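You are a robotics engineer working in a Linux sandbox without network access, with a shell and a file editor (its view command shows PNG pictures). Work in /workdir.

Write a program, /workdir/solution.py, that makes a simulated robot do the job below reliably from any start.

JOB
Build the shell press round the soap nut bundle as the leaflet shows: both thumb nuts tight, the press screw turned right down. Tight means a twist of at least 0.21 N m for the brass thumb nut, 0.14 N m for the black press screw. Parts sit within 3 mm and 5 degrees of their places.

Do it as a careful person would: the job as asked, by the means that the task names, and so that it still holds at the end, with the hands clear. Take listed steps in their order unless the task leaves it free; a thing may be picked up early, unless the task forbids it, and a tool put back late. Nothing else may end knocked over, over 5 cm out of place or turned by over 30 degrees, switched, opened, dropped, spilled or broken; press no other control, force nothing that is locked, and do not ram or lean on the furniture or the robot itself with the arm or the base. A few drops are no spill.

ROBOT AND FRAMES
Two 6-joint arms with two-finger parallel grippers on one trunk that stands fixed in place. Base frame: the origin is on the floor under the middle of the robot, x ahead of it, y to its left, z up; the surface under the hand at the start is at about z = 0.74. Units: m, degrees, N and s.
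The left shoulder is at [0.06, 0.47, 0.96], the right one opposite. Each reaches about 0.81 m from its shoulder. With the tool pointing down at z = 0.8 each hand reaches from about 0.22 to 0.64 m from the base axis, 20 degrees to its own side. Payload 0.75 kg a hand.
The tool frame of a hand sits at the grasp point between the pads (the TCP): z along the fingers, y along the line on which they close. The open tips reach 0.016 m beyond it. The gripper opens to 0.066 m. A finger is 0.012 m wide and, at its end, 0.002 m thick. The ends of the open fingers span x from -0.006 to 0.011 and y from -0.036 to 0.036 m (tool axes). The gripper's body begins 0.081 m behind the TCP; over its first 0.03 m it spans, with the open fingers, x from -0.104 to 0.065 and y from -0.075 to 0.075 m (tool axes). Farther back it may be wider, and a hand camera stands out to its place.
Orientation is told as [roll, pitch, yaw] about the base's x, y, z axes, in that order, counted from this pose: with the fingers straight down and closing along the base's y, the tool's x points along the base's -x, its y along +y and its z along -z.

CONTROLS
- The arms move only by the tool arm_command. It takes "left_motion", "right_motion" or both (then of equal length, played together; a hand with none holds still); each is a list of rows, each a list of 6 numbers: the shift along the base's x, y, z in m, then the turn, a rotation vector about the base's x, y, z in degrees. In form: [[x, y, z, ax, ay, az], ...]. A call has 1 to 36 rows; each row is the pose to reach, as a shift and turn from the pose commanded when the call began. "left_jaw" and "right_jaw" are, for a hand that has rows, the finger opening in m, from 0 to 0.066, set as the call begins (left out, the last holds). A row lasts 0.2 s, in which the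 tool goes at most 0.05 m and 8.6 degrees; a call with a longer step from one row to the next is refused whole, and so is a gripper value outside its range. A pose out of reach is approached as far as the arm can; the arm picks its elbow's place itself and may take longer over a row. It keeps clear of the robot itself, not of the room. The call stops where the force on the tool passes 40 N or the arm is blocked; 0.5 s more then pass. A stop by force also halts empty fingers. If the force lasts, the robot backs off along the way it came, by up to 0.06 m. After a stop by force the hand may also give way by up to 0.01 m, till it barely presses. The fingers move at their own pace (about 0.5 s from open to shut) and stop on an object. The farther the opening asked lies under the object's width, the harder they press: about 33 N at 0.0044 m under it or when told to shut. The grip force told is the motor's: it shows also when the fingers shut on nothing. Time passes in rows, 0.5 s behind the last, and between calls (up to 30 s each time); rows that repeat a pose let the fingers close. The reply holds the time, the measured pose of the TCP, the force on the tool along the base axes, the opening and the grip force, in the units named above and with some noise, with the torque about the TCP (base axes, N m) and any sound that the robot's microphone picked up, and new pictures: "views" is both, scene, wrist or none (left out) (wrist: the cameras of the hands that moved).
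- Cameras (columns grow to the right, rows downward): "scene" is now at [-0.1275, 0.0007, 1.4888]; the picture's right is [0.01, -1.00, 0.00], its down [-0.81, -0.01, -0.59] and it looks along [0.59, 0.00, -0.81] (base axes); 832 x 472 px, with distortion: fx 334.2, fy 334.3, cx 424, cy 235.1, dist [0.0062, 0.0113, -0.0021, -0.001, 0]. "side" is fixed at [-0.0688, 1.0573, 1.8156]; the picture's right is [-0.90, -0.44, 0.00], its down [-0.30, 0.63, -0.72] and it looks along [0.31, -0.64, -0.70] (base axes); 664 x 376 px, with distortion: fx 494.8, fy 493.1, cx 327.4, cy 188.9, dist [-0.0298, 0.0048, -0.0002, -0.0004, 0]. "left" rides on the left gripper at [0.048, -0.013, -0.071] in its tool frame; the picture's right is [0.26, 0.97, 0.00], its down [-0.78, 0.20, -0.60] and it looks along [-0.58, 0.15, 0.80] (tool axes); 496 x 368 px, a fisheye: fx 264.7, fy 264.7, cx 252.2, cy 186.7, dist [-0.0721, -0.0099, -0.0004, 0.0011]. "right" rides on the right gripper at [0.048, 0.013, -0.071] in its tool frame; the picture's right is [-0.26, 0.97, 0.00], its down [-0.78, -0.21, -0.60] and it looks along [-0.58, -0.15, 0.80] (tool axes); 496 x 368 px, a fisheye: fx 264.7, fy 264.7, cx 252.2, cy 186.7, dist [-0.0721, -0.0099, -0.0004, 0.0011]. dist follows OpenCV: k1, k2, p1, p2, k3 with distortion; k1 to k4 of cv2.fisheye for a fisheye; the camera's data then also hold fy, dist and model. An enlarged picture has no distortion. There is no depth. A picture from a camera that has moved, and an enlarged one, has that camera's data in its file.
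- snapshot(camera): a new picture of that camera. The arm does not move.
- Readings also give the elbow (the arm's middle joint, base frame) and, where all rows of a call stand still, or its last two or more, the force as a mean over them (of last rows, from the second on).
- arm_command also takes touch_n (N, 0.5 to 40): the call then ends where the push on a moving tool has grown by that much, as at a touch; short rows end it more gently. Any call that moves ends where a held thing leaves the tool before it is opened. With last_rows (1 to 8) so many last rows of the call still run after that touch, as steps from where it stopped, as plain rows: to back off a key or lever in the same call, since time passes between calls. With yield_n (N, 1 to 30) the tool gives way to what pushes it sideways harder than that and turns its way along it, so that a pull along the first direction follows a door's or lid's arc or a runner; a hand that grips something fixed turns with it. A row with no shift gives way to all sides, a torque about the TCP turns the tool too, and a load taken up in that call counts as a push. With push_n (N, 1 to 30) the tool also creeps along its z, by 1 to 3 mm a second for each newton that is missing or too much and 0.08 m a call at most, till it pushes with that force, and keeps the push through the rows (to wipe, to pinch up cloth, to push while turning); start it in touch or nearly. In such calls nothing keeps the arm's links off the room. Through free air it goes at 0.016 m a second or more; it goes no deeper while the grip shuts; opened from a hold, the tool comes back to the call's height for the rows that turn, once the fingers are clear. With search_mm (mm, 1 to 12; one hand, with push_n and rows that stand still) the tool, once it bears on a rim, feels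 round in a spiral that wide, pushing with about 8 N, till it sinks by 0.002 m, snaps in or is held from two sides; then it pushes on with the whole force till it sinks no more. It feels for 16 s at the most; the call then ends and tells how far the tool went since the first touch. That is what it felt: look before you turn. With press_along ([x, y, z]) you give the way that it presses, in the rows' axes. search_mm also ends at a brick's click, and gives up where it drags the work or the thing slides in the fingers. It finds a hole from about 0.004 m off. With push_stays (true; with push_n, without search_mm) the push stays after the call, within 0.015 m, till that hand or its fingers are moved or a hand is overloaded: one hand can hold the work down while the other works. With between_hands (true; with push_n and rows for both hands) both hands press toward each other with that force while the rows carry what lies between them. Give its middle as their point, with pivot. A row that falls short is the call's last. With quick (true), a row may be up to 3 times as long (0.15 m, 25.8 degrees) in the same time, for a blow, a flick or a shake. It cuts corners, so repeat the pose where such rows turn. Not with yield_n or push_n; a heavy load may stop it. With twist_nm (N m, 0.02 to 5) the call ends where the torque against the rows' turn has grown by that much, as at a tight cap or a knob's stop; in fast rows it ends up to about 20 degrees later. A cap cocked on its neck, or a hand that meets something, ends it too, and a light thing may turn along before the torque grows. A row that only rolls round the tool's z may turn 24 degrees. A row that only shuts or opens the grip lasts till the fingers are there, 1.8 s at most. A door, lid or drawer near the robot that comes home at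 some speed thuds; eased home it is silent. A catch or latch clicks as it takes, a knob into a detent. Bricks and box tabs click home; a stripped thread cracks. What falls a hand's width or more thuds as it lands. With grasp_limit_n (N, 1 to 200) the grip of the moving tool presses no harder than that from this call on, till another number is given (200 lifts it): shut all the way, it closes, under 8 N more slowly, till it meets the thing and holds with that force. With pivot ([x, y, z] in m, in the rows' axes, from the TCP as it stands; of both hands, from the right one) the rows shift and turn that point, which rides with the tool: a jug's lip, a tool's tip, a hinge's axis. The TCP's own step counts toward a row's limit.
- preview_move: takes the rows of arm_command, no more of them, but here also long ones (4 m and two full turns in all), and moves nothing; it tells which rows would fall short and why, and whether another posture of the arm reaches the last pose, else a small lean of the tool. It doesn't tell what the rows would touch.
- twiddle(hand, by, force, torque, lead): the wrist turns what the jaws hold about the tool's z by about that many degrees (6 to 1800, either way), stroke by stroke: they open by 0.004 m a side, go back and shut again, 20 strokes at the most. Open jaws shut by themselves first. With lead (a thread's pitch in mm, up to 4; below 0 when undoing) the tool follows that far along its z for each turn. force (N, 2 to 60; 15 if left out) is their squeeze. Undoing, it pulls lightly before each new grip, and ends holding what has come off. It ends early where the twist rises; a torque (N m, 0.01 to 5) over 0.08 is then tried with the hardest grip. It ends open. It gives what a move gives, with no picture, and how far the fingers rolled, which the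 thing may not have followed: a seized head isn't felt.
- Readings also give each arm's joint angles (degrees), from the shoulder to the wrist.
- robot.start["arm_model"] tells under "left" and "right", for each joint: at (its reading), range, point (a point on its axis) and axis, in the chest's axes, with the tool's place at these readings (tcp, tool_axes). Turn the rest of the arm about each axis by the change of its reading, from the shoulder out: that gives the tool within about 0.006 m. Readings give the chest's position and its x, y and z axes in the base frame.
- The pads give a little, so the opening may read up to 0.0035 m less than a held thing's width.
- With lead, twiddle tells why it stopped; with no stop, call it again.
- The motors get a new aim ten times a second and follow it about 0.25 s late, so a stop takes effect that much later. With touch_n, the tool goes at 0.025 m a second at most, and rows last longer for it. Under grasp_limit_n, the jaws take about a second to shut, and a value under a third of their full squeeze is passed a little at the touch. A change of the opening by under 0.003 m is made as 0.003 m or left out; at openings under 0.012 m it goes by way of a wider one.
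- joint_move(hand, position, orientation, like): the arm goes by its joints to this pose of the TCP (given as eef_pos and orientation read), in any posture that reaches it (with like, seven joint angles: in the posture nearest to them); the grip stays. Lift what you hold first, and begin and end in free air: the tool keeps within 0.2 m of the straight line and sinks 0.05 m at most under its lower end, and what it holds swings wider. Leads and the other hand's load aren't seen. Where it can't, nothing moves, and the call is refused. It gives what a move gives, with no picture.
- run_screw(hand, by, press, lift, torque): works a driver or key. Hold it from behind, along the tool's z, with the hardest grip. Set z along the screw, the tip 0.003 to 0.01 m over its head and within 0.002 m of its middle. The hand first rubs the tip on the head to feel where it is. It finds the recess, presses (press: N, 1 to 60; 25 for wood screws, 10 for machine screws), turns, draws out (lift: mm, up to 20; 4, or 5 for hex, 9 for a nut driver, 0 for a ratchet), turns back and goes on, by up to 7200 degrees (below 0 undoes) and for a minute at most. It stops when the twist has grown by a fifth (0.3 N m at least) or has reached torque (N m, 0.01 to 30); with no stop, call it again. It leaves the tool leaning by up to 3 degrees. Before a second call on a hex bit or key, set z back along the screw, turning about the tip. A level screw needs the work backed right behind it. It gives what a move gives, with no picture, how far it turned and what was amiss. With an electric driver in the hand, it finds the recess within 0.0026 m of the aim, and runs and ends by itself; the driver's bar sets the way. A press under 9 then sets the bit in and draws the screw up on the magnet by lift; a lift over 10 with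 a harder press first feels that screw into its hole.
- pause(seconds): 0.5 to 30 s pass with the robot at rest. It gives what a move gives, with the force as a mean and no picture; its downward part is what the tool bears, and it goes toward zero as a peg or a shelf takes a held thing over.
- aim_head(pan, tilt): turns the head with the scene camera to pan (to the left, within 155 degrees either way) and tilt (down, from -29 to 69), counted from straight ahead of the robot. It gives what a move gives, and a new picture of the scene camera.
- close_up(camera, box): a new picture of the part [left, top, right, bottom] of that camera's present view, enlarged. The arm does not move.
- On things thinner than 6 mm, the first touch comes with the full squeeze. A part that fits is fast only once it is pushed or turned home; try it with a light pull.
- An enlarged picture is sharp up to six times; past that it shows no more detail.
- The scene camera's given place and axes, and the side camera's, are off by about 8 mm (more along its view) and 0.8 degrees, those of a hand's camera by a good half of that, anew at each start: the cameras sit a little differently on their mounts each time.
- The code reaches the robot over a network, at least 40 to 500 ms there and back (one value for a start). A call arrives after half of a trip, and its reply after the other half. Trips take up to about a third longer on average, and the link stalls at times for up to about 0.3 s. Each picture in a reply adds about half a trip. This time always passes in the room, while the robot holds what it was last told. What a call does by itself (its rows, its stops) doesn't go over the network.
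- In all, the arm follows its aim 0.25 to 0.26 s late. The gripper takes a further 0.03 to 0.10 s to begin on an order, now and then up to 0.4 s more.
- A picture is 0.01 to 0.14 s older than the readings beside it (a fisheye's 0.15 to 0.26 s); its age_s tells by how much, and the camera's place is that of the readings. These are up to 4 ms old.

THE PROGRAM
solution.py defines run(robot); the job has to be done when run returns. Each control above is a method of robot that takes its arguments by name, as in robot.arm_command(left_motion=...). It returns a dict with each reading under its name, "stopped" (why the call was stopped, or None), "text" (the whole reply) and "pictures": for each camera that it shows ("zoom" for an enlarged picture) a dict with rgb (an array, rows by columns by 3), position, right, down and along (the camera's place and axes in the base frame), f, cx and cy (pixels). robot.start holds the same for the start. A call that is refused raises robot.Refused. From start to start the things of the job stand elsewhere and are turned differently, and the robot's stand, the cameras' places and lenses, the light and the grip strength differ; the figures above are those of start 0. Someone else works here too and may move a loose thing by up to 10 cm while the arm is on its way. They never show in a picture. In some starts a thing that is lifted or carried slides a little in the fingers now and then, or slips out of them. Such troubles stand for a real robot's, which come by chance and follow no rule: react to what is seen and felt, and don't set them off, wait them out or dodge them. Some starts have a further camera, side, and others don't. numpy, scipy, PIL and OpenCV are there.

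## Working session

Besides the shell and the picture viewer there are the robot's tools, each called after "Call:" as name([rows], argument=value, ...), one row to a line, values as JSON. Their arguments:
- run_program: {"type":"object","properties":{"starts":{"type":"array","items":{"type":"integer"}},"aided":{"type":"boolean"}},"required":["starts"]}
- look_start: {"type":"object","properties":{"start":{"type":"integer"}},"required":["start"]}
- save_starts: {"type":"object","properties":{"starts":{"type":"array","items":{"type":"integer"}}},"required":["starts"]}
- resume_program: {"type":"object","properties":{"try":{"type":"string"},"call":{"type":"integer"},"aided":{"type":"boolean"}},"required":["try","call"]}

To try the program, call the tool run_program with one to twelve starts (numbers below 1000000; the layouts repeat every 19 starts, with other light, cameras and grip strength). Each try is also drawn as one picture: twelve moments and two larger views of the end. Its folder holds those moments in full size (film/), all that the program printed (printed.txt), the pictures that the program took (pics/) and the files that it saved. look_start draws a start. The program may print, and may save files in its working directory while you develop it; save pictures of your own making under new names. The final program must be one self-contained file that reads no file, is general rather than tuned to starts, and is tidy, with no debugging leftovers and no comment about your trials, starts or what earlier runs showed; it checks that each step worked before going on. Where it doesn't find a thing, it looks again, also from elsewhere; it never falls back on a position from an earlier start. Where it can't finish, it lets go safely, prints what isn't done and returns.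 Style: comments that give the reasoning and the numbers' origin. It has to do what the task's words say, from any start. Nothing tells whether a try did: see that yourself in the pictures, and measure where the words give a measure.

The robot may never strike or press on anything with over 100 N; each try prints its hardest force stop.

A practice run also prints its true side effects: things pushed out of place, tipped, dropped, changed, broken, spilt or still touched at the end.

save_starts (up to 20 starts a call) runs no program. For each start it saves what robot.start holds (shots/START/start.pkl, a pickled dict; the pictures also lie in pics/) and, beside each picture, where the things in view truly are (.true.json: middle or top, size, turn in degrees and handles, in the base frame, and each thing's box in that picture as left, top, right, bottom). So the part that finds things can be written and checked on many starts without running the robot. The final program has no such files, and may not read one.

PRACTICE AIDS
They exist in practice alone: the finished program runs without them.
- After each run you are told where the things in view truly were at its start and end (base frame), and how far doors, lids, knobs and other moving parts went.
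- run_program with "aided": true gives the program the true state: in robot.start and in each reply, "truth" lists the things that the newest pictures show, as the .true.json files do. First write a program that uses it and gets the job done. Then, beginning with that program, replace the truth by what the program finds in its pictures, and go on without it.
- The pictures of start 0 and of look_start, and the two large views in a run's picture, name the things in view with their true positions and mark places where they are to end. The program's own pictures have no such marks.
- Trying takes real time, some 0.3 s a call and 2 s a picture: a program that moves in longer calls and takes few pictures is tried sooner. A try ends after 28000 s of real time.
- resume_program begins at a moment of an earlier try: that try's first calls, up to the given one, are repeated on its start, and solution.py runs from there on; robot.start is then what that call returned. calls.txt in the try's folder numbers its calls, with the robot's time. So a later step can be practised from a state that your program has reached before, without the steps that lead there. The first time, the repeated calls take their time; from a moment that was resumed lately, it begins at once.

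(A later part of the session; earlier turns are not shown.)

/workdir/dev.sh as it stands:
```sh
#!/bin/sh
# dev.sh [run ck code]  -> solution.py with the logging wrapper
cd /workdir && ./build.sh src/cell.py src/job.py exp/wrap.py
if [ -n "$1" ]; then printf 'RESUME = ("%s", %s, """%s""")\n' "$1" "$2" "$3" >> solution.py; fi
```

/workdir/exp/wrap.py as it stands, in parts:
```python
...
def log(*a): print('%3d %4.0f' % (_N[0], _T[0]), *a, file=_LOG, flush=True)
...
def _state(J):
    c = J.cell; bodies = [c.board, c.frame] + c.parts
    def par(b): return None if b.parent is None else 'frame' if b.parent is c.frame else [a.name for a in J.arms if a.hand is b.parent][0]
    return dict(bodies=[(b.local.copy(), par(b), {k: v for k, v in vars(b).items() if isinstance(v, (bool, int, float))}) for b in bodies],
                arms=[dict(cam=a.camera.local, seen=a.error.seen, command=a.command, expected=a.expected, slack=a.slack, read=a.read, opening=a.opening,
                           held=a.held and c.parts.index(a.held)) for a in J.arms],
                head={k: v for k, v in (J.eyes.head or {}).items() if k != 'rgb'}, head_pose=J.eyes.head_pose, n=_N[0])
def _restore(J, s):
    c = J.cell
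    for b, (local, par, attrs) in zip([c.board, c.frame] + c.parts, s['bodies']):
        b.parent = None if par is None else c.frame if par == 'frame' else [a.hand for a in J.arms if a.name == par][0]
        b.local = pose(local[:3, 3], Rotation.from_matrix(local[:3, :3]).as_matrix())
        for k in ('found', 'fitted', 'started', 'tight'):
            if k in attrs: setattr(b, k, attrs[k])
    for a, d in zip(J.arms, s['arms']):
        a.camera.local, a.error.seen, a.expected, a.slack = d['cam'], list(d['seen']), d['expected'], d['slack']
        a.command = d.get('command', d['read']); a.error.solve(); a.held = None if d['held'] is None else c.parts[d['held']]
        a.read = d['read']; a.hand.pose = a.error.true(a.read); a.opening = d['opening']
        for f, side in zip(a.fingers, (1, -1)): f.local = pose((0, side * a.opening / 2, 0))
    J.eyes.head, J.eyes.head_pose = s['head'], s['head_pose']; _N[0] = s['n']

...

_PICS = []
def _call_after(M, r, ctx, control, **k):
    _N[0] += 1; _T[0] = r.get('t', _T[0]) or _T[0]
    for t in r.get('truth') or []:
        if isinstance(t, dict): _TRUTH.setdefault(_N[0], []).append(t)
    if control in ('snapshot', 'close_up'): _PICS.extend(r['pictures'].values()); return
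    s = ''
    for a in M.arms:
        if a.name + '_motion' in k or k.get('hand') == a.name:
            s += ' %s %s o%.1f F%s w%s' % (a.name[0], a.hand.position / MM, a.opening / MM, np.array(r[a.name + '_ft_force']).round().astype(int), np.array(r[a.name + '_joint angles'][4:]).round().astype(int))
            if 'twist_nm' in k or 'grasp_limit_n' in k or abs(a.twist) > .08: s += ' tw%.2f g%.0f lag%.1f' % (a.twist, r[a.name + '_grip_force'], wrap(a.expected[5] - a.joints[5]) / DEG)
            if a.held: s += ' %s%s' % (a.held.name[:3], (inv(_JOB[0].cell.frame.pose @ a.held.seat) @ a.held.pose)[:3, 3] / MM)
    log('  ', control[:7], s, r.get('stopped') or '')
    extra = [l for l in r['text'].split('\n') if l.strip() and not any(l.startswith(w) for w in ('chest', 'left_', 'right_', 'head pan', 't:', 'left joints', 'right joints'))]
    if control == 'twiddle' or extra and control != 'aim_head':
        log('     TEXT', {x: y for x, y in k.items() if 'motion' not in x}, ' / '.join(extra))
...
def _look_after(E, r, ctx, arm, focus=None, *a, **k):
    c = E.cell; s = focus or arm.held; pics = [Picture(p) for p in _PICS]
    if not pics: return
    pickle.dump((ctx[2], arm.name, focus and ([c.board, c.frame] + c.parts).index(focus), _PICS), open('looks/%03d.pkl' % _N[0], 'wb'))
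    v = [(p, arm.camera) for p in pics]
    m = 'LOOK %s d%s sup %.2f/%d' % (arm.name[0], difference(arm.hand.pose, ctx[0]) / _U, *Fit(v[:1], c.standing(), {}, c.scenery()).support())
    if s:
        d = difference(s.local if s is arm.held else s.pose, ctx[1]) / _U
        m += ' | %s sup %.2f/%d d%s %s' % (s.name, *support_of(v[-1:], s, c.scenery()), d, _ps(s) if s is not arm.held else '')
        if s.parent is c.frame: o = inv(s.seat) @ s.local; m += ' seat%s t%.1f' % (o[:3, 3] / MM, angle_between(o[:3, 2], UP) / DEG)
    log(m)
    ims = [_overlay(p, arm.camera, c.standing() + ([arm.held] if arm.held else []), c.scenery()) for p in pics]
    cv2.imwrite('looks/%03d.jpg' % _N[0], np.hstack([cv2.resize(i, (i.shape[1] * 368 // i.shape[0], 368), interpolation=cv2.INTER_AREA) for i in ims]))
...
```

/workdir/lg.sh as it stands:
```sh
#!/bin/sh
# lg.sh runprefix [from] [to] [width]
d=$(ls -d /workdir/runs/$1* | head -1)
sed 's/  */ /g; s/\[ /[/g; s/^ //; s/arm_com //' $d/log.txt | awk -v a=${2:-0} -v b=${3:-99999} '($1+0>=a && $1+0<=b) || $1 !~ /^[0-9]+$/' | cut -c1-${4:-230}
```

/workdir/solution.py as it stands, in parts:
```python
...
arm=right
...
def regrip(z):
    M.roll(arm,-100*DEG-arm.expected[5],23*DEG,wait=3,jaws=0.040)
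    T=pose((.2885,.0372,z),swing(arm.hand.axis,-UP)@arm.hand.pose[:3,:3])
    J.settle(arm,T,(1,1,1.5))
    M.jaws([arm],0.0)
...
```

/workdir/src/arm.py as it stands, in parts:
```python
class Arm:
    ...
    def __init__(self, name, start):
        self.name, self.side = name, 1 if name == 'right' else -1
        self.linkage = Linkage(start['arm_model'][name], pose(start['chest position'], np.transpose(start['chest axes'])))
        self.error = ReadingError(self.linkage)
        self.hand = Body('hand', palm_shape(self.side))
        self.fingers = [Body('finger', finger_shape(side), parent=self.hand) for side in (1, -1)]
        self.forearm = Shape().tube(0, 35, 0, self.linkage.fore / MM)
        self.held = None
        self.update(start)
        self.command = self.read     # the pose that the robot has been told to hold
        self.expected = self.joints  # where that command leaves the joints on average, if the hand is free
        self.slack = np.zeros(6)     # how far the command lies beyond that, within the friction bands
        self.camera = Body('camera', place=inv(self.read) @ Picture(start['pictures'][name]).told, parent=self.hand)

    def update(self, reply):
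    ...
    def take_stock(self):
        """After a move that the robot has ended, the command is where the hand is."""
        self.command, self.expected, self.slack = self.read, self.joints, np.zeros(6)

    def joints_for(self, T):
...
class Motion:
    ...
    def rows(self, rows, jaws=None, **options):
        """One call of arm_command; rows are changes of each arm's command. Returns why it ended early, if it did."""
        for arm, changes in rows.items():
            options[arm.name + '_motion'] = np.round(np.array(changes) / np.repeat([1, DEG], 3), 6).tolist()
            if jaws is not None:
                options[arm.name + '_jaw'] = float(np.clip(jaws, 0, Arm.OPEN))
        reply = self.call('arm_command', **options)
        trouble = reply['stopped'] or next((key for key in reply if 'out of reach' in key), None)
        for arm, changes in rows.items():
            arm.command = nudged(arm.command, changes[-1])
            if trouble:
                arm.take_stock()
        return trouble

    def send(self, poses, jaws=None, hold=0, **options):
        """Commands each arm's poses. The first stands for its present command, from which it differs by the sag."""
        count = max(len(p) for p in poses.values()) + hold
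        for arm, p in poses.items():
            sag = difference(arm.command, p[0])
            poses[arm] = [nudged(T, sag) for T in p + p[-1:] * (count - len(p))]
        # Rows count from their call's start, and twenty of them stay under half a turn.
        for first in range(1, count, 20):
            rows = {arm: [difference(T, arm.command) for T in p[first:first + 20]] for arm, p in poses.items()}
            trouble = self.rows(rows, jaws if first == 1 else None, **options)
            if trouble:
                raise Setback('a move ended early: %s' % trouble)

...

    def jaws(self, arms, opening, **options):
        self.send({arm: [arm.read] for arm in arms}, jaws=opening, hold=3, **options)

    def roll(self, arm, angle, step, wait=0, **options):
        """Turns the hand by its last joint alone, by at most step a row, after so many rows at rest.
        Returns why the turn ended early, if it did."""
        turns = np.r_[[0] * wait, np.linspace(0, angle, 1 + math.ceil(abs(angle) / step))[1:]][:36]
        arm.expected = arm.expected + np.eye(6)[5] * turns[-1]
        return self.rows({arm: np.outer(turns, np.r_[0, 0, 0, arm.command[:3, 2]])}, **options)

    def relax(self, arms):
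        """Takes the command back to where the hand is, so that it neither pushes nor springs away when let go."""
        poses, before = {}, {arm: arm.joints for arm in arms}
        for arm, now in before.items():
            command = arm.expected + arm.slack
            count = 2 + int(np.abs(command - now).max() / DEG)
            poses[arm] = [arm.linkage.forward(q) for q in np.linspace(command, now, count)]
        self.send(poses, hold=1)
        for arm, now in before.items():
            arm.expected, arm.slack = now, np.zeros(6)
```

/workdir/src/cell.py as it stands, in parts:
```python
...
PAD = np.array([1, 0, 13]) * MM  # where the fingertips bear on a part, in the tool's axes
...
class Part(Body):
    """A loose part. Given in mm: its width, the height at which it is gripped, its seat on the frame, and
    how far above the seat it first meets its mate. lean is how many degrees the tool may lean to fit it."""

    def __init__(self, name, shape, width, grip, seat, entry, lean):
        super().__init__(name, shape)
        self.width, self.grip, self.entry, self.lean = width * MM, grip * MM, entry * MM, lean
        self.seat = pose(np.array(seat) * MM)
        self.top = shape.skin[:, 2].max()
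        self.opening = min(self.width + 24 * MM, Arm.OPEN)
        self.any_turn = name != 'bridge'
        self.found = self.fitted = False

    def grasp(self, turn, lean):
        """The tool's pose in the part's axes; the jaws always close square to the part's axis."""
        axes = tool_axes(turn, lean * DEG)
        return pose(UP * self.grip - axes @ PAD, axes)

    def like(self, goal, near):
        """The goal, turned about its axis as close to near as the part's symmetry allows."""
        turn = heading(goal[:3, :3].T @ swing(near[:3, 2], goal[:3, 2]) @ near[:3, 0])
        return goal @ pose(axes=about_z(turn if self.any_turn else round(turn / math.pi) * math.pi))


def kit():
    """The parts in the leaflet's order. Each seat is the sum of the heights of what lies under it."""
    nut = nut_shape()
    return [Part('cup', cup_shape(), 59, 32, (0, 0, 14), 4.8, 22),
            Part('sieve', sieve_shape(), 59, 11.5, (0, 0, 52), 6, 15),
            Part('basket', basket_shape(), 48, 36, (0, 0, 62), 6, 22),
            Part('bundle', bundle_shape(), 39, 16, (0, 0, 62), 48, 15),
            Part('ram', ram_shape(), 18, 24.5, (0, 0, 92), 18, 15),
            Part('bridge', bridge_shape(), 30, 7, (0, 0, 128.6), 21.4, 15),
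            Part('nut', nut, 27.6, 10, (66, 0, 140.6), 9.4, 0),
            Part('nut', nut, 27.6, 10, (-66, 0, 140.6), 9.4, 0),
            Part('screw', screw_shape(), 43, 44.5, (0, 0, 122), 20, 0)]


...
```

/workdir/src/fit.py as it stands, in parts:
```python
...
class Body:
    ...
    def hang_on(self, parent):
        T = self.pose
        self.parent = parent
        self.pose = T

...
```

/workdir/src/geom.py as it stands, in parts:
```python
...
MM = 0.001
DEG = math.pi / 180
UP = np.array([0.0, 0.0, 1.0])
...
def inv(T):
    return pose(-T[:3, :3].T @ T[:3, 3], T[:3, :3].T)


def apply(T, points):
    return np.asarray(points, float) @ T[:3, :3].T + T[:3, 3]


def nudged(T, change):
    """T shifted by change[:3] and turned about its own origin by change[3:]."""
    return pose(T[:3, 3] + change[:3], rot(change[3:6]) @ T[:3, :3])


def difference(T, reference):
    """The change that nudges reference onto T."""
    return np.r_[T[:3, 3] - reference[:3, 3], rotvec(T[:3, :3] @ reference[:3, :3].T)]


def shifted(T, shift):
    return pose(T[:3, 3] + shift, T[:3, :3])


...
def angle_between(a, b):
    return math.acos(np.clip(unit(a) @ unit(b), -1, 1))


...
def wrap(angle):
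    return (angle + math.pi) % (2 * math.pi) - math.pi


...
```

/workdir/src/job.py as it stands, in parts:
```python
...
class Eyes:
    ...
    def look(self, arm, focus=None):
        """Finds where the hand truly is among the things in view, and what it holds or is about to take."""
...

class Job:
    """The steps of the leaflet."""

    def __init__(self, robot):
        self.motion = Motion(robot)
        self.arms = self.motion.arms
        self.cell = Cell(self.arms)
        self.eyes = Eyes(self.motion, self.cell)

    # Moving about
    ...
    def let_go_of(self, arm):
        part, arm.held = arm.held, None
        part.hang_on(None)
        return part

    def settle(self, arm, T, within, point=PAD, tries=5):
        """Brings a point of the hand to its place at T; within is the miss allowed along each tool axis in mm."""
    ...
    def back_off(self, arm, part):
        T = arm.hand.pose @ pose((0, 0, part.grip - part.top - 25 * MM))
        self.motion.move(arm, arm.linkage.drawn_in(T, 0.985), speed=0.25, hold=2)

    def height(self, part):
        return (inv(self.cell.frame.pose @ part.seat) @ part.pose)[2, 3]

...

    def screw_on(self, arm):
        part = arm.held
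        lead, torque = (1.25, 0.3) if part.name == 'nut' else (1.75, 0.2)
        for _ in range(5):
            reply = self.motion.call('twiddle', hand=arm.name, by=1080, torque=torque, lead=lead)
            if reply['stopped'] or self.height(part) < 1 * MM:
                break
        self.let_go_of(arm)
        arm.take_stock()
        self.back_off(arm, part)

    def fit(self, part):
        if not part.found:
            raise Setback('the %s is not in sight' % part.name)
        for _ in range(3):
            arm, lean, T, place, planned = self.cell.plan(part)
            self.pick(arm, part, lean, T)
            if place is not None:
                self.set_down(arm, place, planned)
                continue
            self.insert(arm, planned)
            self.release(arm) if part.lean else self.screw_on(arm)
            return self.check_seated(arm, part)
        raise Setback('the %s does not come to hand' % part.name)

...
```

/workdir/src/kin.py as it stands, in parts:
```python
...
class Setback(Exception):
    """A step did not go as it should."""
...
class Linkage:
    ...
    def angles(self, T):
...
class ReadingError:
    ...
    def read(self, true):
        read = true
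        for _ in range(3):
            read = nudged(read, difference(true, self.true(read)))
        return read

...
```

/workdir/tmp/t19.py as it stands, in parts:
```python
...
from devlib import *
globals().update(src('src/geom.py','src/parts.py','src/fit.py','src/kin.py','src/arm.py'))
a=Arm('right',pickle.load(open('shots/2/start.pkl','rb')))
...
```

Call:
resume_program(try="025_start0", call=324, aided=true)

```text
start 0: the program ran to its end; ended at 716 s after 26 calls; force stops 1, the hardest at 45 N; side effects: press bridge is still touched; picture: runs/026_start0/film.png
truly, at the start (base frame, m): red press frame middle [0.507, -0.031, 0.823], turned -78.0 degrees; drip cup middle [0.596, 0.12, 0.77], turned -92.0 degrees; black sieve plate middle [0.599, 0.269, 0.756], turned 139.0 degrees; press basket middle [0.506, 0.124, 0.772], turned -92.0 degrees; brown soap nut bundle middle [0.525, 0.282, 0.76], turned 97.0 degrees; wooden ram middle [0.499, 0.196, 0.763], turned 120.0 degrees; red press bridge middle [0.44, -0.286, 0.761], turned 76.0 degrees; brass thumb nut middle [0.544, -0.175, 0.755], turned -169.0 degrees; brass thumb nut middle [0.517, -0.289, 0.755], turned 112.0 degrees; black press screw middle [0.591, -0.23, 0.773], turned -92.0 degrees; teal t-shirt middle [0.511, 0.543, 0.772], its own corners (two of the hem, then the upper outer ends) [[0.515, 0.464, 0.741], [0.507, 0.536, 0.741], [0.609, 0.592, 0.741], [0.434, 0.488, 0.741]], the middle of its top edge [0.534, 0.627, 0.745], 20% lying open; teal parts board middle [0.519, -0.027, 0.755], turned -92.0 degrees
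truly, at the end (base frame, m): red press frame middle [0.262, 0.018, 0.815], turned -121.0 degrees; drip cup middle [0.261, 0.017, 0.778], turned -134.0 degrees; black sieve plate middle [0.261, 0.017, 0.802], turned 67.0 degrees; press basket middle [0.261, 0.017, 0.828], turned -143.0 degrees; wooden ram middle [0.261, 0.018, 0.849], turned 50.0 degrees; red press bridge middle [0.261, 0.018, 0.876], turned 59.0 degrees; brass thumb nut middle [0.543, -0.175, 0.755], turned -169.0 degrees; brass thumb nut middle [0.296, 0.075, 0.888], turned 82.0 degrees; black press screw middle [0.59, -0.23, 0.773], turned -92.0 degrees; teal parts board middle [0.519, -0.027, 0.755], turned -92.0 degrees; teal t-shirt middle [0.511, 0.543, 0.772], its own corners (two of the hem, then the upper outer ends) [[0.515, 0.464, 0.741], [0.507, 0.536, 0.741], [0.609, 0.592, 0.741], [0.434, 0.488, 0.741]], the middle of its top edge [0.534, 0.627, 0.745], 20% lying open
EXC <run_path>.Setback: a move ended early: stopped in row 1 (right hand): the force on the tool passed its limit at 45 N (the readings are from after the stop); the commanded pose is now the measured one
fitted 6 real 113 s
```

```bash
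cd /workdir && ./lg.sh 026 0 9999 330 | head -40
```

```text
266 676 pause 
267 678 joint_m r [288.3 37.4 901.9] o26.6 F[0 -2 8] w[0 90 -7] nut[0.7 -0.2 -2.8] 
268 678 first [{'name': 'brass thumb nut', 'centre': [0.29, 0.047, 0.888], 'size': [0.028, 0.028, 0.014], 'yaw': 127.0, 'tilt': 0, 'foot_top_z': [0.881, 0.895]}]
269 681 r [287.2 36.3 901.4] o26.9 F[-3 -8 6] w[0 90 10] tw0.44 g33 lag2.7 nut[-0.7 1.1 -3.3] 
270 682 pause 
271 684 pause 
272 685 pause 
272 685 tw [np.float64(0.34), np.float64(0.3), np.float64(0.25)]
273 685 20 slow [([0.29, 0.047, 0.888], 124.0)]
274 688 r [278.6 36.4 901.2] o23.0 F[-6 -12 10] w[1 91 52] tw0.06 g33 lag0.6 nut[-0.6 10.1 -3.5] 
275 689 pause 
276 690 pause 
277 692 pause 
277 692 tw [np.float64(0.04), np.float64(0.02), np.float64(0.05)]
278 692 40 mid [([0.29, 0.048, 0.888], 120.0)]
279 694 r [270.1 48.2 901.3] o0.0 F[2 1 1] w[1 90 126] tw-0.00 g26 lag7.0 nut[12.2 18.6 -3.4] stopped in row 4 (right hand): the held thing left the tool; the commanded pose is now the measured one
279 694 TEXT {'twist_nm': 2} stopped in row 4 (right hand): the held thing left the tool; the commanded pose is now the measured one
280 696 pause 
281 697 pause 
282 698 pause 
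282 698 tw [np.float64(-0.01), np.float64(0.01), np.float64(0.01)]
283 698 80 fast [([0.29, 0.048, 0.888], 111.0)]
284 703 r [276.5 40.7 907.3] o37.5 F[-1 -6 12] w[0 96 -98] tw-0.18 g0 lag-1.7 nut[3.2 11.3 2.6] 
285 705 r [275.3 37.8 907.1] o37.5 F[-5 -6 8] w[0 96 -99] nut[0.1 12.6 2.5] 
286 707 r [277.4 40.6 906.5] o37.5 F[-5 -4 11] w[0 93 -100] tw-0.08 g0 lag0.3 nut[3.7 10.4 1.8] 
287 709 r [278.3 41.8 906.6] o37.8 F[-5 -4 13] w[0 91 -100] nut[5.2 9.3 1.9] 
288 711 r [278. 41. 906.2] o37.8 F[-11 -10 12] w[0 90 -100] nut[4.6 9.7 1.5] 
289 712 r [279.3 43.3 906.2] o37.8 F[-14 -14 20] w[0 90 -100] nut[7.1 8.3 1.5] 
290 714 r [279.9 44.3 906.3] o37.8 F[-15 -14 22] w[0 90 -100] nut[8.2 7.7 1.6] 
290 714 settled [-10.4 -4.4 -6.8] rot [0.9 -0.1 1.1]
291 716 r [282. 43.6 897.2] o0.0 F[2 4 1] w[0 89 -100] nut[7.4 5.6 -7.5] stopped in row 1 (right hand): the force on the tool passed its limit at 45 N (the readings are from after the stop); the commanded pose is now the measured one
291 716 TEXT {'right_jaw': 0.0} stops so far: 1, the hardest at 45 N / stopped in row 1 (right hand): the force on the tool passed its limit at 45 N (the readings are from after the stop); the commanded pose is now the measured one
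291 716 Traceback (most recent call last):
File "solution.py", line 1955, in run
exec(RESUME[2], {**globals(), 'J': J, 'c': J.cell, 'left': J.arms[0], 'right': J.arms[1], 'M': J.motion})
~~~~^^^^^^^^^^^^^^^^^^^^^^^^^^^^^^^^^^^^^^^^^^^^^^^^^^^^^^^^^^^^^^^^^^^^^^^^^^^^^^^^^^^^^^^^^^^^^^^^^^^^^
File "<string>", line 16, in <module>
File "<string>", line 11, in regrip
File "solution.py", line 1190, in jaws
self.send({arm: [arm.read] for arm in arms}, jaws=opening, hold=3, **options)
```

```bash
cd /workdir
python3 - <<'EOF'
import re
p='src/arm.py'; s=open(p).read()
s=s.replace("""        self.slack = np.zeros(6)     # how far the command lies beyond that, within the friction bands
""","""        self.slack = np.zeros(6)     # how far the command lies beyond that, within the friction bands
        self.sag = np.zeros(6)       # what the command adds to those two, to bear the arm's weight
""")
s=s.replace('''        """After a move that the robot has ended, the command is where the hand is."""
        self.command, self.expected, self.slack = self.read, self.joints, np.zeros(6)
''','''        """After a stop the command is where the hand is, and a free hand would sag from there."""
        self.command, self.slack = self.read, np.zeros(6)
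        self.expected = self.linkage.angles(nudged(self.read, -self.sag))
''')
s=s.replace("""            sag = difference(arm.command, p[0])
            poses[arm] = [nudged(T, sag) for T in p + p[-1:] * (count - len(p))]
""","""            arm.sag = difference(arm.command, p[0])
            poses[arm] = [nudged(T, arm.sag) for T in p + p[-1:] * (count - len(p))]
""")
s=s.replace("""        arm.take_stock()
        arm.command = told
""","""        arm.command, arm.expected, arm.slack = told, arm.joints, np.zeros(6)
""")
s=s.replace("""    def jaws(self, arms, opening, **options):
        self.send({arm: [arm.read] for arm in arms}, jaws=opening, hold=3, **options)
""","""    def jaws(self, arms, opening, force=200):
        self.rows({arm: np.zeros((3, 6)) for arm in arms}, opening, grasp_limit_n=force)
""")
open(p,'w').write(s)

p='src/cell.py'; s=open(p).read()
s=s.replace('''    how far above the seat it first meets its mate. lean is how many degrees the tool may lean to fit it."""

    def __init__(self, name, shape, width, grip, seat, entry, lean):
        super().__init__(name, shape)
        self.width, self.grip, self.entry, self.lean = width * MM, grip * MM, entry * MM, lean
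''','''    how far above the seat it first meets its mate. lean is how many degrees the tool may lean to fit it,
    and twist how tight it is to be, in N m, if it has a thread."""

    def __init__(self, name, shape, width, grip, seat, entry, lean=0, twist=0.0):
        super().__init__(name, shape)
        self.width, self.grip, self.entry, self.lean, self.twist = width * MM, grip * MM, entry * MM, lean, twist
''')
s=s.replace("self.found = self.fitted = False","self.found = self.started = self.fitted = False")
s=s.replace("""27.6, 10, (66, 0, 140.6), 9.4, 0)""","""27.6, 8, (66, 0, 140.6), 9.4, twist=0.21)""").replace("""27.6, 10, (-66, 0, 140.6), 9.4, 0)""","""27.6, 8, (-66, 0, 140.6), 9.4, twist=0.21)""").replace("(0, 0, 122), 20, 0)","(0, 0, 122), 20, twist=0.14)")
open(p,'w').write(s)

p='src/job.py'; s=open(p).read()
a=s.index("    def screw_on(self, arm):"); b=s.index("    def fit(self, part):")
s=s[:a]+'''    def regrip(self, arm, part, force):
        """Opens, turns the hand back as far as it goes, and takes the part again where it has got to."""
        self.motion.relax([arm])
        self.motion.roll(arm, -STROKE / 2 - arm.expected[5], 23 * DEG, wait=3, jaws=part.width + 16 * MM)
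        self.eyes.look(arm, part)
        grasp = part.grasp(0, 0)
        place = shifted(self.cell.frame.pose @ part.seat, UP * self.height(part))
        T = part.like(place, arm.hand.pose @ inv(grasp)) @ grasp
        if np.linalg.norm((apply(arm.hand.pose, PAD) - apply(T, PAD)) @ T[:3, :3] / (1.3, 2, 2.5)) > MM:
            self.settle(arm, T, (1.3, 2, 2.5))
        self.motion.jaws([arm], 0.0, force)

    def screw_on(self, arm):
        part = self.let_go_of(arm)
        part.hang_on(self.cell.frame)
        self.motion.roll(arm, -STROKE / 2 - arm.expected[5], 23 * DEG)
        for _ in range(28):
            stopped = self.motion.roll(arm, STROKE, 12 * DEG, twist_nm=0.1)
            self.regrip(arm, part, 200 if stopped else 15)
            if stopped:
                break
        stopped = self.motion.roll(arm, 24 * DEG, 1.5 * DEG, twist_nm=1.4 * part.twist)
        self.motion.relax([arm])
        self.motion.jaws([arm], part.width + 16 * MM)
        self.back_off(arm, part)

'''+s[b:]
s=s.replace("class Job:\n","STROKE = 320 * DEG  # the last joint turns 180 degrees either way\n\n\nclass Job:\n")
open(p,'w').write(s)

p='exp/wrap.py'; s=open(p).read()
s=s.replace("command=a.command, expected","command=a.command, sag=a.sag, expected")
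s=s.replace("a.command = d.get('command', d['read']);","a.command = d.get('command', d['read']); a.sag = d.get('sag', np.zeros(6));")
s=s.replace("""    if control in ('snapshot', 'close_up'): _PICS.extend(r['pictures'].values()); return
""","""    if control in ('snapshot', 'close_up'):
        _PICS.extend(r['pictures'].values())
        if control == 'snapshot' or k.get('camera') == 'scene': _LAST[:] = r.get('truth') or []
        return
""")
s=s.replace("_PICS = []\n","""_PICS = []; _LAST = []
_NAMES = dict(cup='drip cup', sieve='sieve', basket='basket', bundle='bundle', ram='wooden ram', bridge='bridge', nut='brass thumb', screw='press screw', frame='press frame')
def _true(b):
    ts = [t for t in _LAST if _NAMES[b.name] in t.get('name', '') and 'centre' in t]
    if not ts: return ''
    t = min(ts, key=lambda t: np.linalg.norm(np.array(t['centre']) - b.middle))
    return ' TRUE%s y%.0f t%.0f' % ((np.array(t['centre']) / MM).round().astype(int), t['yaw'], t.get('tilt', -1))
""")
s=s.replace("""angle_between(o[:3, 2], UP) / DEG)
    log(m)""","""angle_between(o[:3, 2], UP) / DEG)
        m += _true(s)
    log(m)""")
s=s.replace("if 'twist_nm' in k or 'grasp_limit_n' in k or","if 'twist_nm' in k or k.get('grasp_limit_n', 200) < 200 or")
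s=s.replace("log('  ', control[:7], s, r.get('stopped') or '')","log('  ', control[:7], s, (r.get('stopped') or '')[:75])")
s=s.replace("'left joints', 'right joints'))]","'left joints', 'right joints', 'stopped in'))]")
open(p,'w').write(s)
EOF
grep -n "\.jaws(" src/*.py; ./dev.sh 021_start0 240 "
M.anchor(right); M.anchor(left)
for p in c.parts[6:]: J.fit(p)
J.park(J.arms)
"
```

```text
src/job.py:200:        self.motion.jaws(ways, 0.0)
src/job.py:240:        self.motion.jaws(arms, 40 * MM)
src/job.py:262:        self.motion.jaws([arm], 0.0)
src/job.py:287:        self.motion.jaws([arm], min(part.width + 14 * MM, Arm.OPEN))
src/job.py:343:        self.motion.jaws([arm], 0.0, force)
src/job.py:356:        self.motion.jaws([arm], part.width + 16 * MM)
1990 solution.py
```

Call:
resume_program(try="021_start0", call=240, aided=true)

```text
start 0: the program ran to its end; ended at 571 s after 42 calls; force stops 0; side effects: none; picture: runs/027_start0/film.png
truly, at the start (base frame, m): red press frame middle [0.507, -0.031, 0.823], turned -78.0 degrees; drip cup middle [0.596, 0.12, 0.77], turned -92.0 degrees; black sieve plate middle [0.599, 0.269, 0.756], turned 139.0 degrees; press basket middle [0.506, 0.124, 0.772], turned -92.0 degrees; brown soap nut bundle middle [0.525, 0.282, 0.76], turned 97.0 degrees; wooden ram middle [0.499, 0.196, 0.763], turned 120.0 degrees; red press bridge middle [0.44, -0.286, 0.761], turned 76.0 degrees; brass thumb nut middle [0.544, -0.175, 0.755], turned -169.0 degrees; brass thumb nut middle [0.517, -0.289, 0.755], turned 112.0 degrees; black press screw middle [0.591, -0.23, 0.773], turned -92.0 degrees; teal t-shirt middle [0.511, 0.543, 0.772], its own corners (two of the hem, then the upper outer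 ends) [[0.515, 0.464, 0.741], [0.507, 0.536, 0.741], [0.609, 0.592, 0.741], [0.434, 0.488, 0.741]], the middle of its top edge [0.534, 0.627, 0.745], 20% lying open; teal parts board middle [0.519, -0.027, 0.755], turned -92.0 degrees
truly, at the end (base frame, m): red press frame middle [0.29, -0.018, 0.815], turned -90.0 degrees; drip cup middle [0.29, -0.019, 0.778], turned -104.0 degrees; black sieve plate middle [0.29, -0.019, 0.802], turned 98.0 degrees; press basket middle [0.29, -0.02, 0.828], turned -113.0 degrees; wooden ram middle [0.29, -0.02, 0.849], turned 80.0 degrees; red press bridge middle [0.29, -0.019, 0.876], turned 90.0 degrees; brass thumb nut middle [0.543, -0.175, 0.755], turned -169.0 degrees; brass thumb nut middle [0.29, 0.048, 0.895], turned 110.0 degrees; black press screw middle [0.59, -0.23, 0.773], turned -92.0 degrees; teal parts board middle [0.519, -0.027, 0.755], turned -92.0 degrees; teal t-shirt middle [0.511, 0.543, 0.772], its own corners (two of the hem, then the upper outer ends) [[0.515, 0.464, 0.741], [0.507, 0.536, 0.741], [0.609, 0.592, 0.741], [0.434, 0.488, 0.741]], the middle of its top edge [0.534, 0.627, 0.745], 20% lying open
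EXC <run_path>.Setback: the nut does not sit right
fitted 6 real 141 s
```

```bash
cd /workdir && ./lg.sh 027 252 9999 230 | head -42
```

```text
252 509 r [513.9 -301.9 798.3] o26.6 F[1 1 -4] w[0 61 -2] nut[-336.5 -227.8 -104.2] 
252 509 == insert right
253 514 r [366.9 -26.7 948.2] o26.6 F[-4 -6 -2] w[-1 95 2] nut[-63.4 -78.7 45.7] 
254 516 r [291.7 38.5 923.1] o26.6 F[-4 -9 -2] w[-1 96 3] nut[0.9 -3.1 20.6] 
256 516 LOOK r d[-0.1 1.1 -0.4 -0.1 -0. -0.1] sup 0.86/405 | nut sup 0.96/84 d[0.1 0.2 0.3 0.4 -0.1 0. ] TRUE[293 48 909] y152 t1
257 520 r [289.7 37.3 914.4] o26.6 F[5 13 1] w[0 93 3] nut[-0.6 -1. 11.5] 
258 522 r [288.9 37.1 915.7] o26.6 F[6 12 0] w[0 92 3] nut[-0.7 -0.2 12.9] 
258 522 settled [0.5 -0.5 0.5] rot [-0.1 -0.2 0. ]
260 522 LOOK r d[-0.1 0.4 0.1 0. -0. -0. ] sup 0.88/400 | nut sup 0.98/84 d[-0. -0. -0.1 0.2 0. 0. ] TRUE[290 46 903] y152 t0
261 525 r [288.3 38.2 919.1] o26.6 F[-4 -7 -1] w[1 92 3] nut[0.4 0.6 16.2] 
262 527 r [290.1 37.3 914.4] o26.6 F[2 3 2] w[0 93 3] nut[-0.8 -1.3 11.6] 
263 528 r [287.2 38.8 911.2] o26.6 F[4 10 0] w[1 92 3] nut[0.7 1.7 8.4] 
264 531 r [289.4 37.9 915.1] o26.6 F[6 12 0] w[1 92 3] nut[0. -0.6 12.2] 
264 531 settled [-0.3 -0.5 0.2] rot [0.4 -0.1 -0.1]
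265 533 r [289. 37.8 909.1] o26.6 F[-4 -8 -4] w[1 91 3] nut[-0.1 -0.3 6.2] 
265 533 == screw_on right
266 535 r [307.5 29.7 908.7] o0.0 F[3 8 6] w[0 90 -119] stopped in row 7 (right hand): the held thing left the tool; the commanded 
267 542 r [308.8 28. 899.2] o0.0 F[5 9 1] w[1 91 175] tw0.02 g26 lag26.4 
267 542 TEXT {'twist_nm': 0.1} right hand out of reach, approached as far as the arm can: row 26 (row 26: joint 6 at its end (1 is at the shoulder); short by 0.002 m and 14.0 degrees)
268 543 r [310.3 30.4 915.6] o0.0 F[5 12 0] w[1 91 175] 
269 548 r [312.8 32.5 915.1] o43.7 F[8 17 -1] w[0 92 -158] tw-0.16 g2 lag-2.4 
271 548 LOOK r d[-2.5 0.6 -0.7 0. -0.2 0.2] sup 0.86/512 | nut sup 0.94/72 d[-2. 1.7 -1.3 -0.9 -0.5 0.2] [286.3 38.4 887.4] t1.0 seat[0.2 0.9 5.1] t1.0 TRUE[290 48 895] y133 t0
272 552 r [290.1 40.2 931.8] o43.4 F[6 11 1] w[-1 92 -155] 
273 554 r [285.5 38.3 920. ] o43.4 F[0 1 2] w[0 92 -155] 
274 556 r [285.8 37.2 913.1] o43.4 F[-1 1 2] w[0 91 -155] 
275 558 r [285.7 36.7 907.8] o43.4 F[2 3 1] w[0 90 -155] 
275 558 settled [-1.1 0.3 0.6] rot [0.1 -0.2 -0. ]
276 560 r [285.4 36.6 907.8] o26.9 F[-3 -8 0] w[0 91 -156] 
277 564 r [285. 37.7 907.5] o26.9 F[-4 -7 0] w[0 92 -132] tw0.03 g33 lag0.4 
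278 566 r [284.9 37.8 907.6] o26.9 F[-4 -9 -7] w[0 93 -132] 
279 567 r [285.2 37.7 906.1] o43.7 F[4 7 0] w[0 93 -132] 
280 570 r [286.8 37.9 937.6] o43.7 F[-3 -9 -1] w[-1 102 -132] 
280 570 == check_seated right nut
282 570 LOOK r d[-1. 0.9 0. -0.1 -0.1 -0.1] sup 0.82/583 | nut sup 0.94/92 d[0.3 0.1 0.2 -0.2 -0.2 0.1] [286.6 38.5 887.6] t1.2 seat[0.4 0.5 5.3] t1.2 TRUE[290 48 895] y110 t0
282 570 !! SETBACK in check_seated : the nut does not sit right
282 570 Traceback (most recent call last):
File "solution.py", line 1985, in run
exec(RESUME[2], {**globals(), 'J': J, 'c': J.cell, 'left': J.arms[0], 'right': J.arms[1], 'M': J.motion})
~~~~^^^^^^^^^^^^^^^^^^^^^^^^^^^^^^^^^^^^^^^^^^^^^^^^^^^^^^^^^^^^^^^^^^^^^^^^^^^^^^^^^^^^^^^^^^^^^^^^^^^^^
File "<string>", line 3, in <module>
File "solution.py", line 1891, in g
try: r = f(self, *a, **k)
```

```bash
cd /workdir
python3 - <<'EOF'
p='src/job.py'; s=open(p).read()
a=s.index("    def screw_on(self, arm):"); b=s.index("    def fit(self, part):")
s=s[:a]+'''    def screw_on(self, arm):
        part = self.let_go_of(arm)
        part.hang_on(self.cell.frame)
        for _ in range(28):
            stopped = self.motion.roll(arm, STROKE / 2, 12 * DEG, twist_nm=0.1)
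            self.regrip(arm, part, 200 if stopped else 15)
            if stopped:
                break
        stopped = self.motion.roll(arm, arm.expected[5] + 24 * DEG, 1.5 * DEG, twist_nm=1.4 * part.twist)
        self.motion.relax([arm])
        self.motion.jaws([arm], part.width + 16 * MM)
        self.back_off(arm, part)

'''+s[b:]
s=s.replace("self.motion.roll(arm, -STROKE / 2 - arm.expected[5], 23 * DEG, wait=3","self.motion.roll(arm, -STROKE / 2, 23 * DEG, wait=3")
open(p,'w').write(s)
p='src/arm.py'; s=open(p).read()
a=s.index("    def roll(self"); b=s.index("    def relax(self")
s=s[:a]+'''    def roll(self, arm, spin, step, wait=0, **options):
        """Turns the last joint alone to spin, by at most step a row, after so many rows at rest.
        Returns whether it was stopped by the twist."""
        angle = spin - arm.expected[5]
        turns = np.r_[[0] * wait, np.linspace(0, angle, 1 + math.ceil(abs(angle) / step))[1:]]
        arm.expected = np.r_[arm.expected[:5], spin]
        trouble = self.rows({arm: np.outer(turns, np.r_[0, 0, 0, arm.command[:3, 2]])}, **options)
        if trouble and 'torque' not in trouble:
            raise Setback('a turn ended early: %s' % trouble)
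        return bool(trouble)

'''+s[b:]
open(p,'w').write(s)
EOF
./dev.sh 027_start0 265 "
J.screw_on(right); J.check_seated(right,c.parts[6])
for p in c.parts[7:]: J.fit(p)
J.park(J.arms)
"
```

```text
1993 solution.py
```

Call:
resume_program(try="027_start0", call=265, aided=true)

```text
start 0: the program ran to its end; ended at 693 s after 65 calls; force stops 0; side effects: none; picture: runs/028_start0/film.png
truly, at the start (base frame, m): red press frame middle [0.507, -0.031, 0.823], turned -78.0 degrees; drip cup middle [0.596, 0.12, 0.77], turned -92.0 degrees; black sieve plate middle [0.599, 0.269, 0.756], turned 139.0 degrees; press basket middle [0.506, 0.124, 0.772], turned -92.0 degrees; brown soap nut bundle middle [0.525, 0.282, 0.76], turned 97.0 degrees; wooden ram middle [0.499, 0.196, 0.763], turned 120.0 degrees; red press bridge middle [0.44, -0.286, 0.761], turned 76.0 degrees; brass thumb nut middle [0.544, -0.175, 0.755], turned -169.0 degrees; brass thumb nut middle [0.517, -0.289, 0.755], turned 112.0 degrees; black press screw middle [0.591, -0.23, 0.773], turned -92.0 degrees; teal t-shirt middle [0.511, 0.543, 0.772], its own corners (two of the hem, then the upper outer ends) [[0.515, 0.464, 0.741], [0.507, 0.536, 0.741], [0.609, 0.592, 0.741], [0.434, 0.488, 0.741]], the middle of its top edge [0.534, 0.627, 0.745], 20% lying open; teal parts board middle [0.519, -0.027, 0.755], turned -92.0 degrees
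truly, at the end (base frame, m): red press frame middle [0.29, -0.018, 0.815], turned -90.0 degrees; drip cup middle [0.29, -0.019, 0.778], turned -103.0 degrees; black sieve plate middle [0.29, -0.02, 0.802], turned 98.0 degrees; press basket middle [0.29, -0.02, 0.828], turned -113.0 degrees; wooden ram middle [0.289, -0.02, 0.849], turned 80.0 degrees; red press bridge middle [0.29, -0.019, 0.876], turned 90.0 degrees; brass thumb nut middle [0.543, -0.175, 0.755], turned -169.0 degrees; brass thumb nut middle [0.289, 0.048, 0.888], turned 145.0 degrees; black press screw middle [0.59, -0.23, 0.773], turned -92.0 degrees; teal parts board middle [0.519, -0.027, 0.755], turned -92.0 degrees; teal t-shirt middle [0.511, 0.543, 0.772], its own corners (two of the hem, then the upper outer ends) [[0.515, 0.464, 0.741], [0.507, 0.536, 0.741], [0.609, 0.592, 0.741], [0.434, 0.488, 0.741]], the middle of its top edge [0.534, 0.627, 0.745], 20% lying open
EXC <run_path>.Setback: the nut does not sit right
fitted 6 real 312 s
```

```bash
cd /workdir && ./lg.sh 028 252 9999 200 | grep -v '^[A-Z~^<e]\|^try' | head -70
```

```text
265 0 == screw_on right
266 537 r [289. 37.4 908.6] o26.6 F[-4 -7 -5] w[1 91 160] tw0.02 g33 lag0.5 
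267 538 r [289. 37.4 908.6] o26.6 F[-2 -2 -6] w[1 91 160] 
268 543 r [289.1 36.8 906.2] o43.7 F[4 10 1] w[0 90 -159] 
270 543 LOOK r d[-2.9 0.4 -0.6 -0.1 -0.3 0.2] sup 0.82/468 | nut sup 0.99/92 d[-2.4 1.8 -1.2 -0.3 -0.2 0. ] [286. 38.6 887.4] t0.4 seat[0.7 1. 5.2] t0.4 TRUE[290 48 895] y-4 t0
271 546 r [288.2 36.4 905.5] o43.7 F[2 5 0] w[0 90 -160] 
272 548 r [287.4 35.9 906.9] o43.7 F[3 4 1] w[0 90 -159] 
272 548 settled [-0. 1.8 1.5] rot [-0.1 -0.1 -0.2]
273 550 r [285.1 36.3 909.6] o27.2 F[-4 -9 0] w[0 91 -159] tw0.02 g16 lag-0.1 
274 557 r [286.4 36.4 908.5] o27.2 F[4 6 7] w[0 91 160] tw0.05 g15 lag0.5 
275 558 r [286.3 36.4 908.5] o27.2 F[5 8 3] w[0 91 160] tw0.08 g16 lag0.5 
276 563 r [286.7 36.8 912.6] o43.1 F[-2 -4 -1] w[0 92 -160] 
278 563 LOOK r d[-1.6 0.8 0.4 -0. -0.2 0.2] sup 0.82/474 | nut sup 0.99/92 d[-0.5 0.8 -0.9 -0. -0.5 0.2] [285.5 39.4 886.5] t0.9 seat[0.8 0.8 4.4] t0.9 TRUE[290 48 894] y35 t0
279 566 r [286.4 37.1 911.3] o43.1 F[-1 -6 -1] w[0 91 -160] 
280 568 r [285.8 37.3 906.4] o43.1 F[1 4 2] w[0 91 -160] 
280 568 settled [-0.3 0.5 1.1] rot [-0. 0. 0.]
281 570 r [284.8 36.6 906.9] o27.4 F[-4 -9 0] w[0 91 -160] tw0.01 g13 lag0.1 
282 577 r [286.2 37.2 905.7] o27.2 F[3 6 3] w[0 90 159] tw0.02 g16 lag0.7 
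283 578 r [286.1 37.2 905.8] o27.2 F[2 4 -2] w[0 91 160] 
284 582 r [286.3 37.4 906.8] o44.2 F[2 4 0] w[0 91 -160] 
286 582 LOOK r d[-1.4 1.2 -0.1 -0.1 -0.1 0.2] sup 0.84/476 | nut sup 0.98/92 d[-0.1 0.5 -0.9 -0.1 -0. 0.1] [285.5 39.8 885.6] t0.9 seat[0.8 0.7 3.5] t0.9 TRUE[290 48 893] y79 t0
287 587 r [285.3 37.8 907. ] o27.2 F[3 7 5] w[0 90 -160] tw0.01 g13 lag0.0 
288 595 r [286.2 38.3 907.5] o27.2 F[1 0 0] w[0 90 160] tw0.02 g13 lag0.5 
289 596 r [286.1 38.1 907.9] o27.4 F[1 1 1] w[0 91 160] 
290 600 r [285.9 38.6 907.8] o43.4 F[4 8 1] w[0 91 -160] 
292 600 LOOK r d[-1.4 1.2 -1. -0. -0.1 0.5] sup 0.84/471 | nut sup 0.97/92 d[-0.1 0.4 -1.1 0.1 -0. 0. ] [285.4 40.2 884.5] t0.9 seat[0.8 0.7 2.5] t0.9 TRUE[290 48 892] y121 t0
293 604 r [285.4 38.3 907.3] o27.2 F[2 3 1] w[0 91 -160] tw-0.00 g16 lag-0.1 
294 611 r [286. 38.3 906.9] o27.2 F[1 2 0] w[0 91 159] tw0.01 g16 lag0.7 
295 612 r [285.9 38.3 907. ] o27.2 F[-2 -4 -1] w[0 91 160] 
296 617 r [285.6 38.7 908.3] o43.1 F[3 8 0] w[0 91 -160] 
298 617 LOOK r d[-1.1 1.2 0.1 -0.1 -0.2 0.1] sup 0.84/471 | nut sup 0.99/92 d[-0.1 0.2 -1.3 -0. -0. 0.1] [285.3 40.4 883.2] t0.9 seat[0.8 0.7 1.2] t0.9 TRUE[290 48 891] y163 t0
299 620 r [285.4 38.7 902.3] o43.1 F[4 8 1] w[0 90 -160] 
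299 620 settled [-0.1 0.3 1.9] rot [0.1 0. -0.1]
300 622 r [284.7 37.9 904.9] o26.9 F[2 3 0] w[0 91 -160] tw-0.00 g12 lag-0.1 
301 630 r [285.7 38.1 904.2] o26.9 F[2 4 3] w[0 91 160] tw0.06 g16 lag0.4 
302 632 r [285.6 38.1 904.3] o26.9 F[-4 -7 -12] w[0 91 160] 
303 636 r [285.5 38.5 905.7] o43.7 F[3 6 1] w[0 91 -160] 
305 636 LOOK r d[-1.1 1.5 0.5 -0. -0.1 0.2] sup 0.84/478 | nut sup 0.98/92 d[0. 0.3 -0.8 -0.3 -0.2 0. ] [285.3 40.7 882.4] t1.1 seat[0.8 0.6 0.4] t1.1 TRUE[290 48 889] y-155 t0
306 639 r [284.7 38.8 907.2] o43.7 F[0 -2 -2] w[0 91 -160] 
307 641 r [285. 41. 908.8] o43.7 F[2 5 1] w[1 91 -160] 
308 643 r [285.2 38.8 901.6] o43.7 F[5 8 0] w[0 90 -160] 
308 643 settled [-0.3 0.4 1.8] rot [-0.1 -0.2 -0.1]
309 646 r [285.5 38.7 902.2] o27.4 F[3 7 2] w[0 90 -160] tw-0.02 g13 lag0.1 
310 652 r [285.9 39.2 902.5] o27.4 F[-2 -2 0] w[0 90 159] tw0.03 g12 lag1.0 
311 653 r [285.9 39.2 902.6] o27.4 F[-3 -5 -1] w[0 90 159] 
312 658 r [285.8 39.1 904. ] o43.4 F[0 -1 -1] w[0 90 -160] 
314 658 LOOK r d[-0.8 1.3 0. -0. 0. 0.2] sup 0.83/477 | nut sup 0.98/92 d[0.1 0.1 -1.2 0.3 0.2 -0.1] [285.4 40.8 881.2] t0.9 seat[0.8 0.6 -0.7] t0.9 TRUE[290 48 888] y-114 t0
315 662 r [285.7 39.3 904.1] o27.2 F[1 1 -1] w[0 90 -160] tw-0.01 g13 lag0.2 
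316 665 r [285.5 39.6 903.8] o27.2 F[0 0 2] w[0 90 -62] tw-0.05 g12 lag-138.3 stopped in row 11 (right hand): the torque grew by the amount asked; the co
317 667 r [285.7 39.7 904.7] o27.2 F[4 10 -1] w[0 90 -62] 
318 670 r [285.6 43.1 923.6] o43.1 F[-4 -8 -1] w[2 94 -160] 
320 670 LOOK r d[-0.9 1.3 0.2 -0.1 -0. -0.1] sup 0.81/455 | nut sup 0.96/93 d[0. -0.3 -0.7 -0.2 -0.2 0. ] [285.4 40.5 880.5] t1.1 seat[0.7 0.7 -1.4] t1.1 TRUE[290 48 888] y159 t0
321 673 r [285.2 42.2 915.9] o43.1 F[0 1 2] w[2 93 -161] 
322 675 r [286.7 40. 905.2] o43.1 F[5 11 0] w[1 92 -161] 
323 677 r [285.8 38.6 902.8] o43.1 F[5 10 0] w[1 90 -160] 
323 677 settled [-0.1 0.7 -1.3] rot [0.2 0.3 0.1]
324 678 r [285. 39. 902.9] o26.6 F[4 6 0] w[1 90 -160] 
325 685 r [284.9 39.2 903. ] o26.6 F[0 2 0] w[0 89 -141] tw-0.05 g33 lag4.3 stopped in row 16 (right hand): the torque grew by the amount asked; the co
326 687 r [284.7 39.1 902.9] o26.6 F[3 9 2] w[0 87 -140] 
327 689 r [284.7 38.8 901. ] o43.4 F[5 9 1] w[0 87 -141] 
328 691 r [284.7 38.9 934.1] o43.4 F[1 1 -2] w[-1 90 -141] 
328 691 == check_seated right nut
330 691 LOOK r d[-1.3 0.9 -0.7 0. -0.3 -0.1] sup 0.81/516 | nut sup 0.95/93 d[-0.3 -0.2 -1. -0.2 0. -0.1] [285.1 40.3 879.5] t1.2 seat[0.5 1.1 -2.4] t1.2 TRUE[289 48 888] y145 t0
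330 691 !! SETBACK in check_seated : the nut does not sit right
330 691 Traceback (most recent call last):
raise Setback('the %s does not sit right' % part.name)
```

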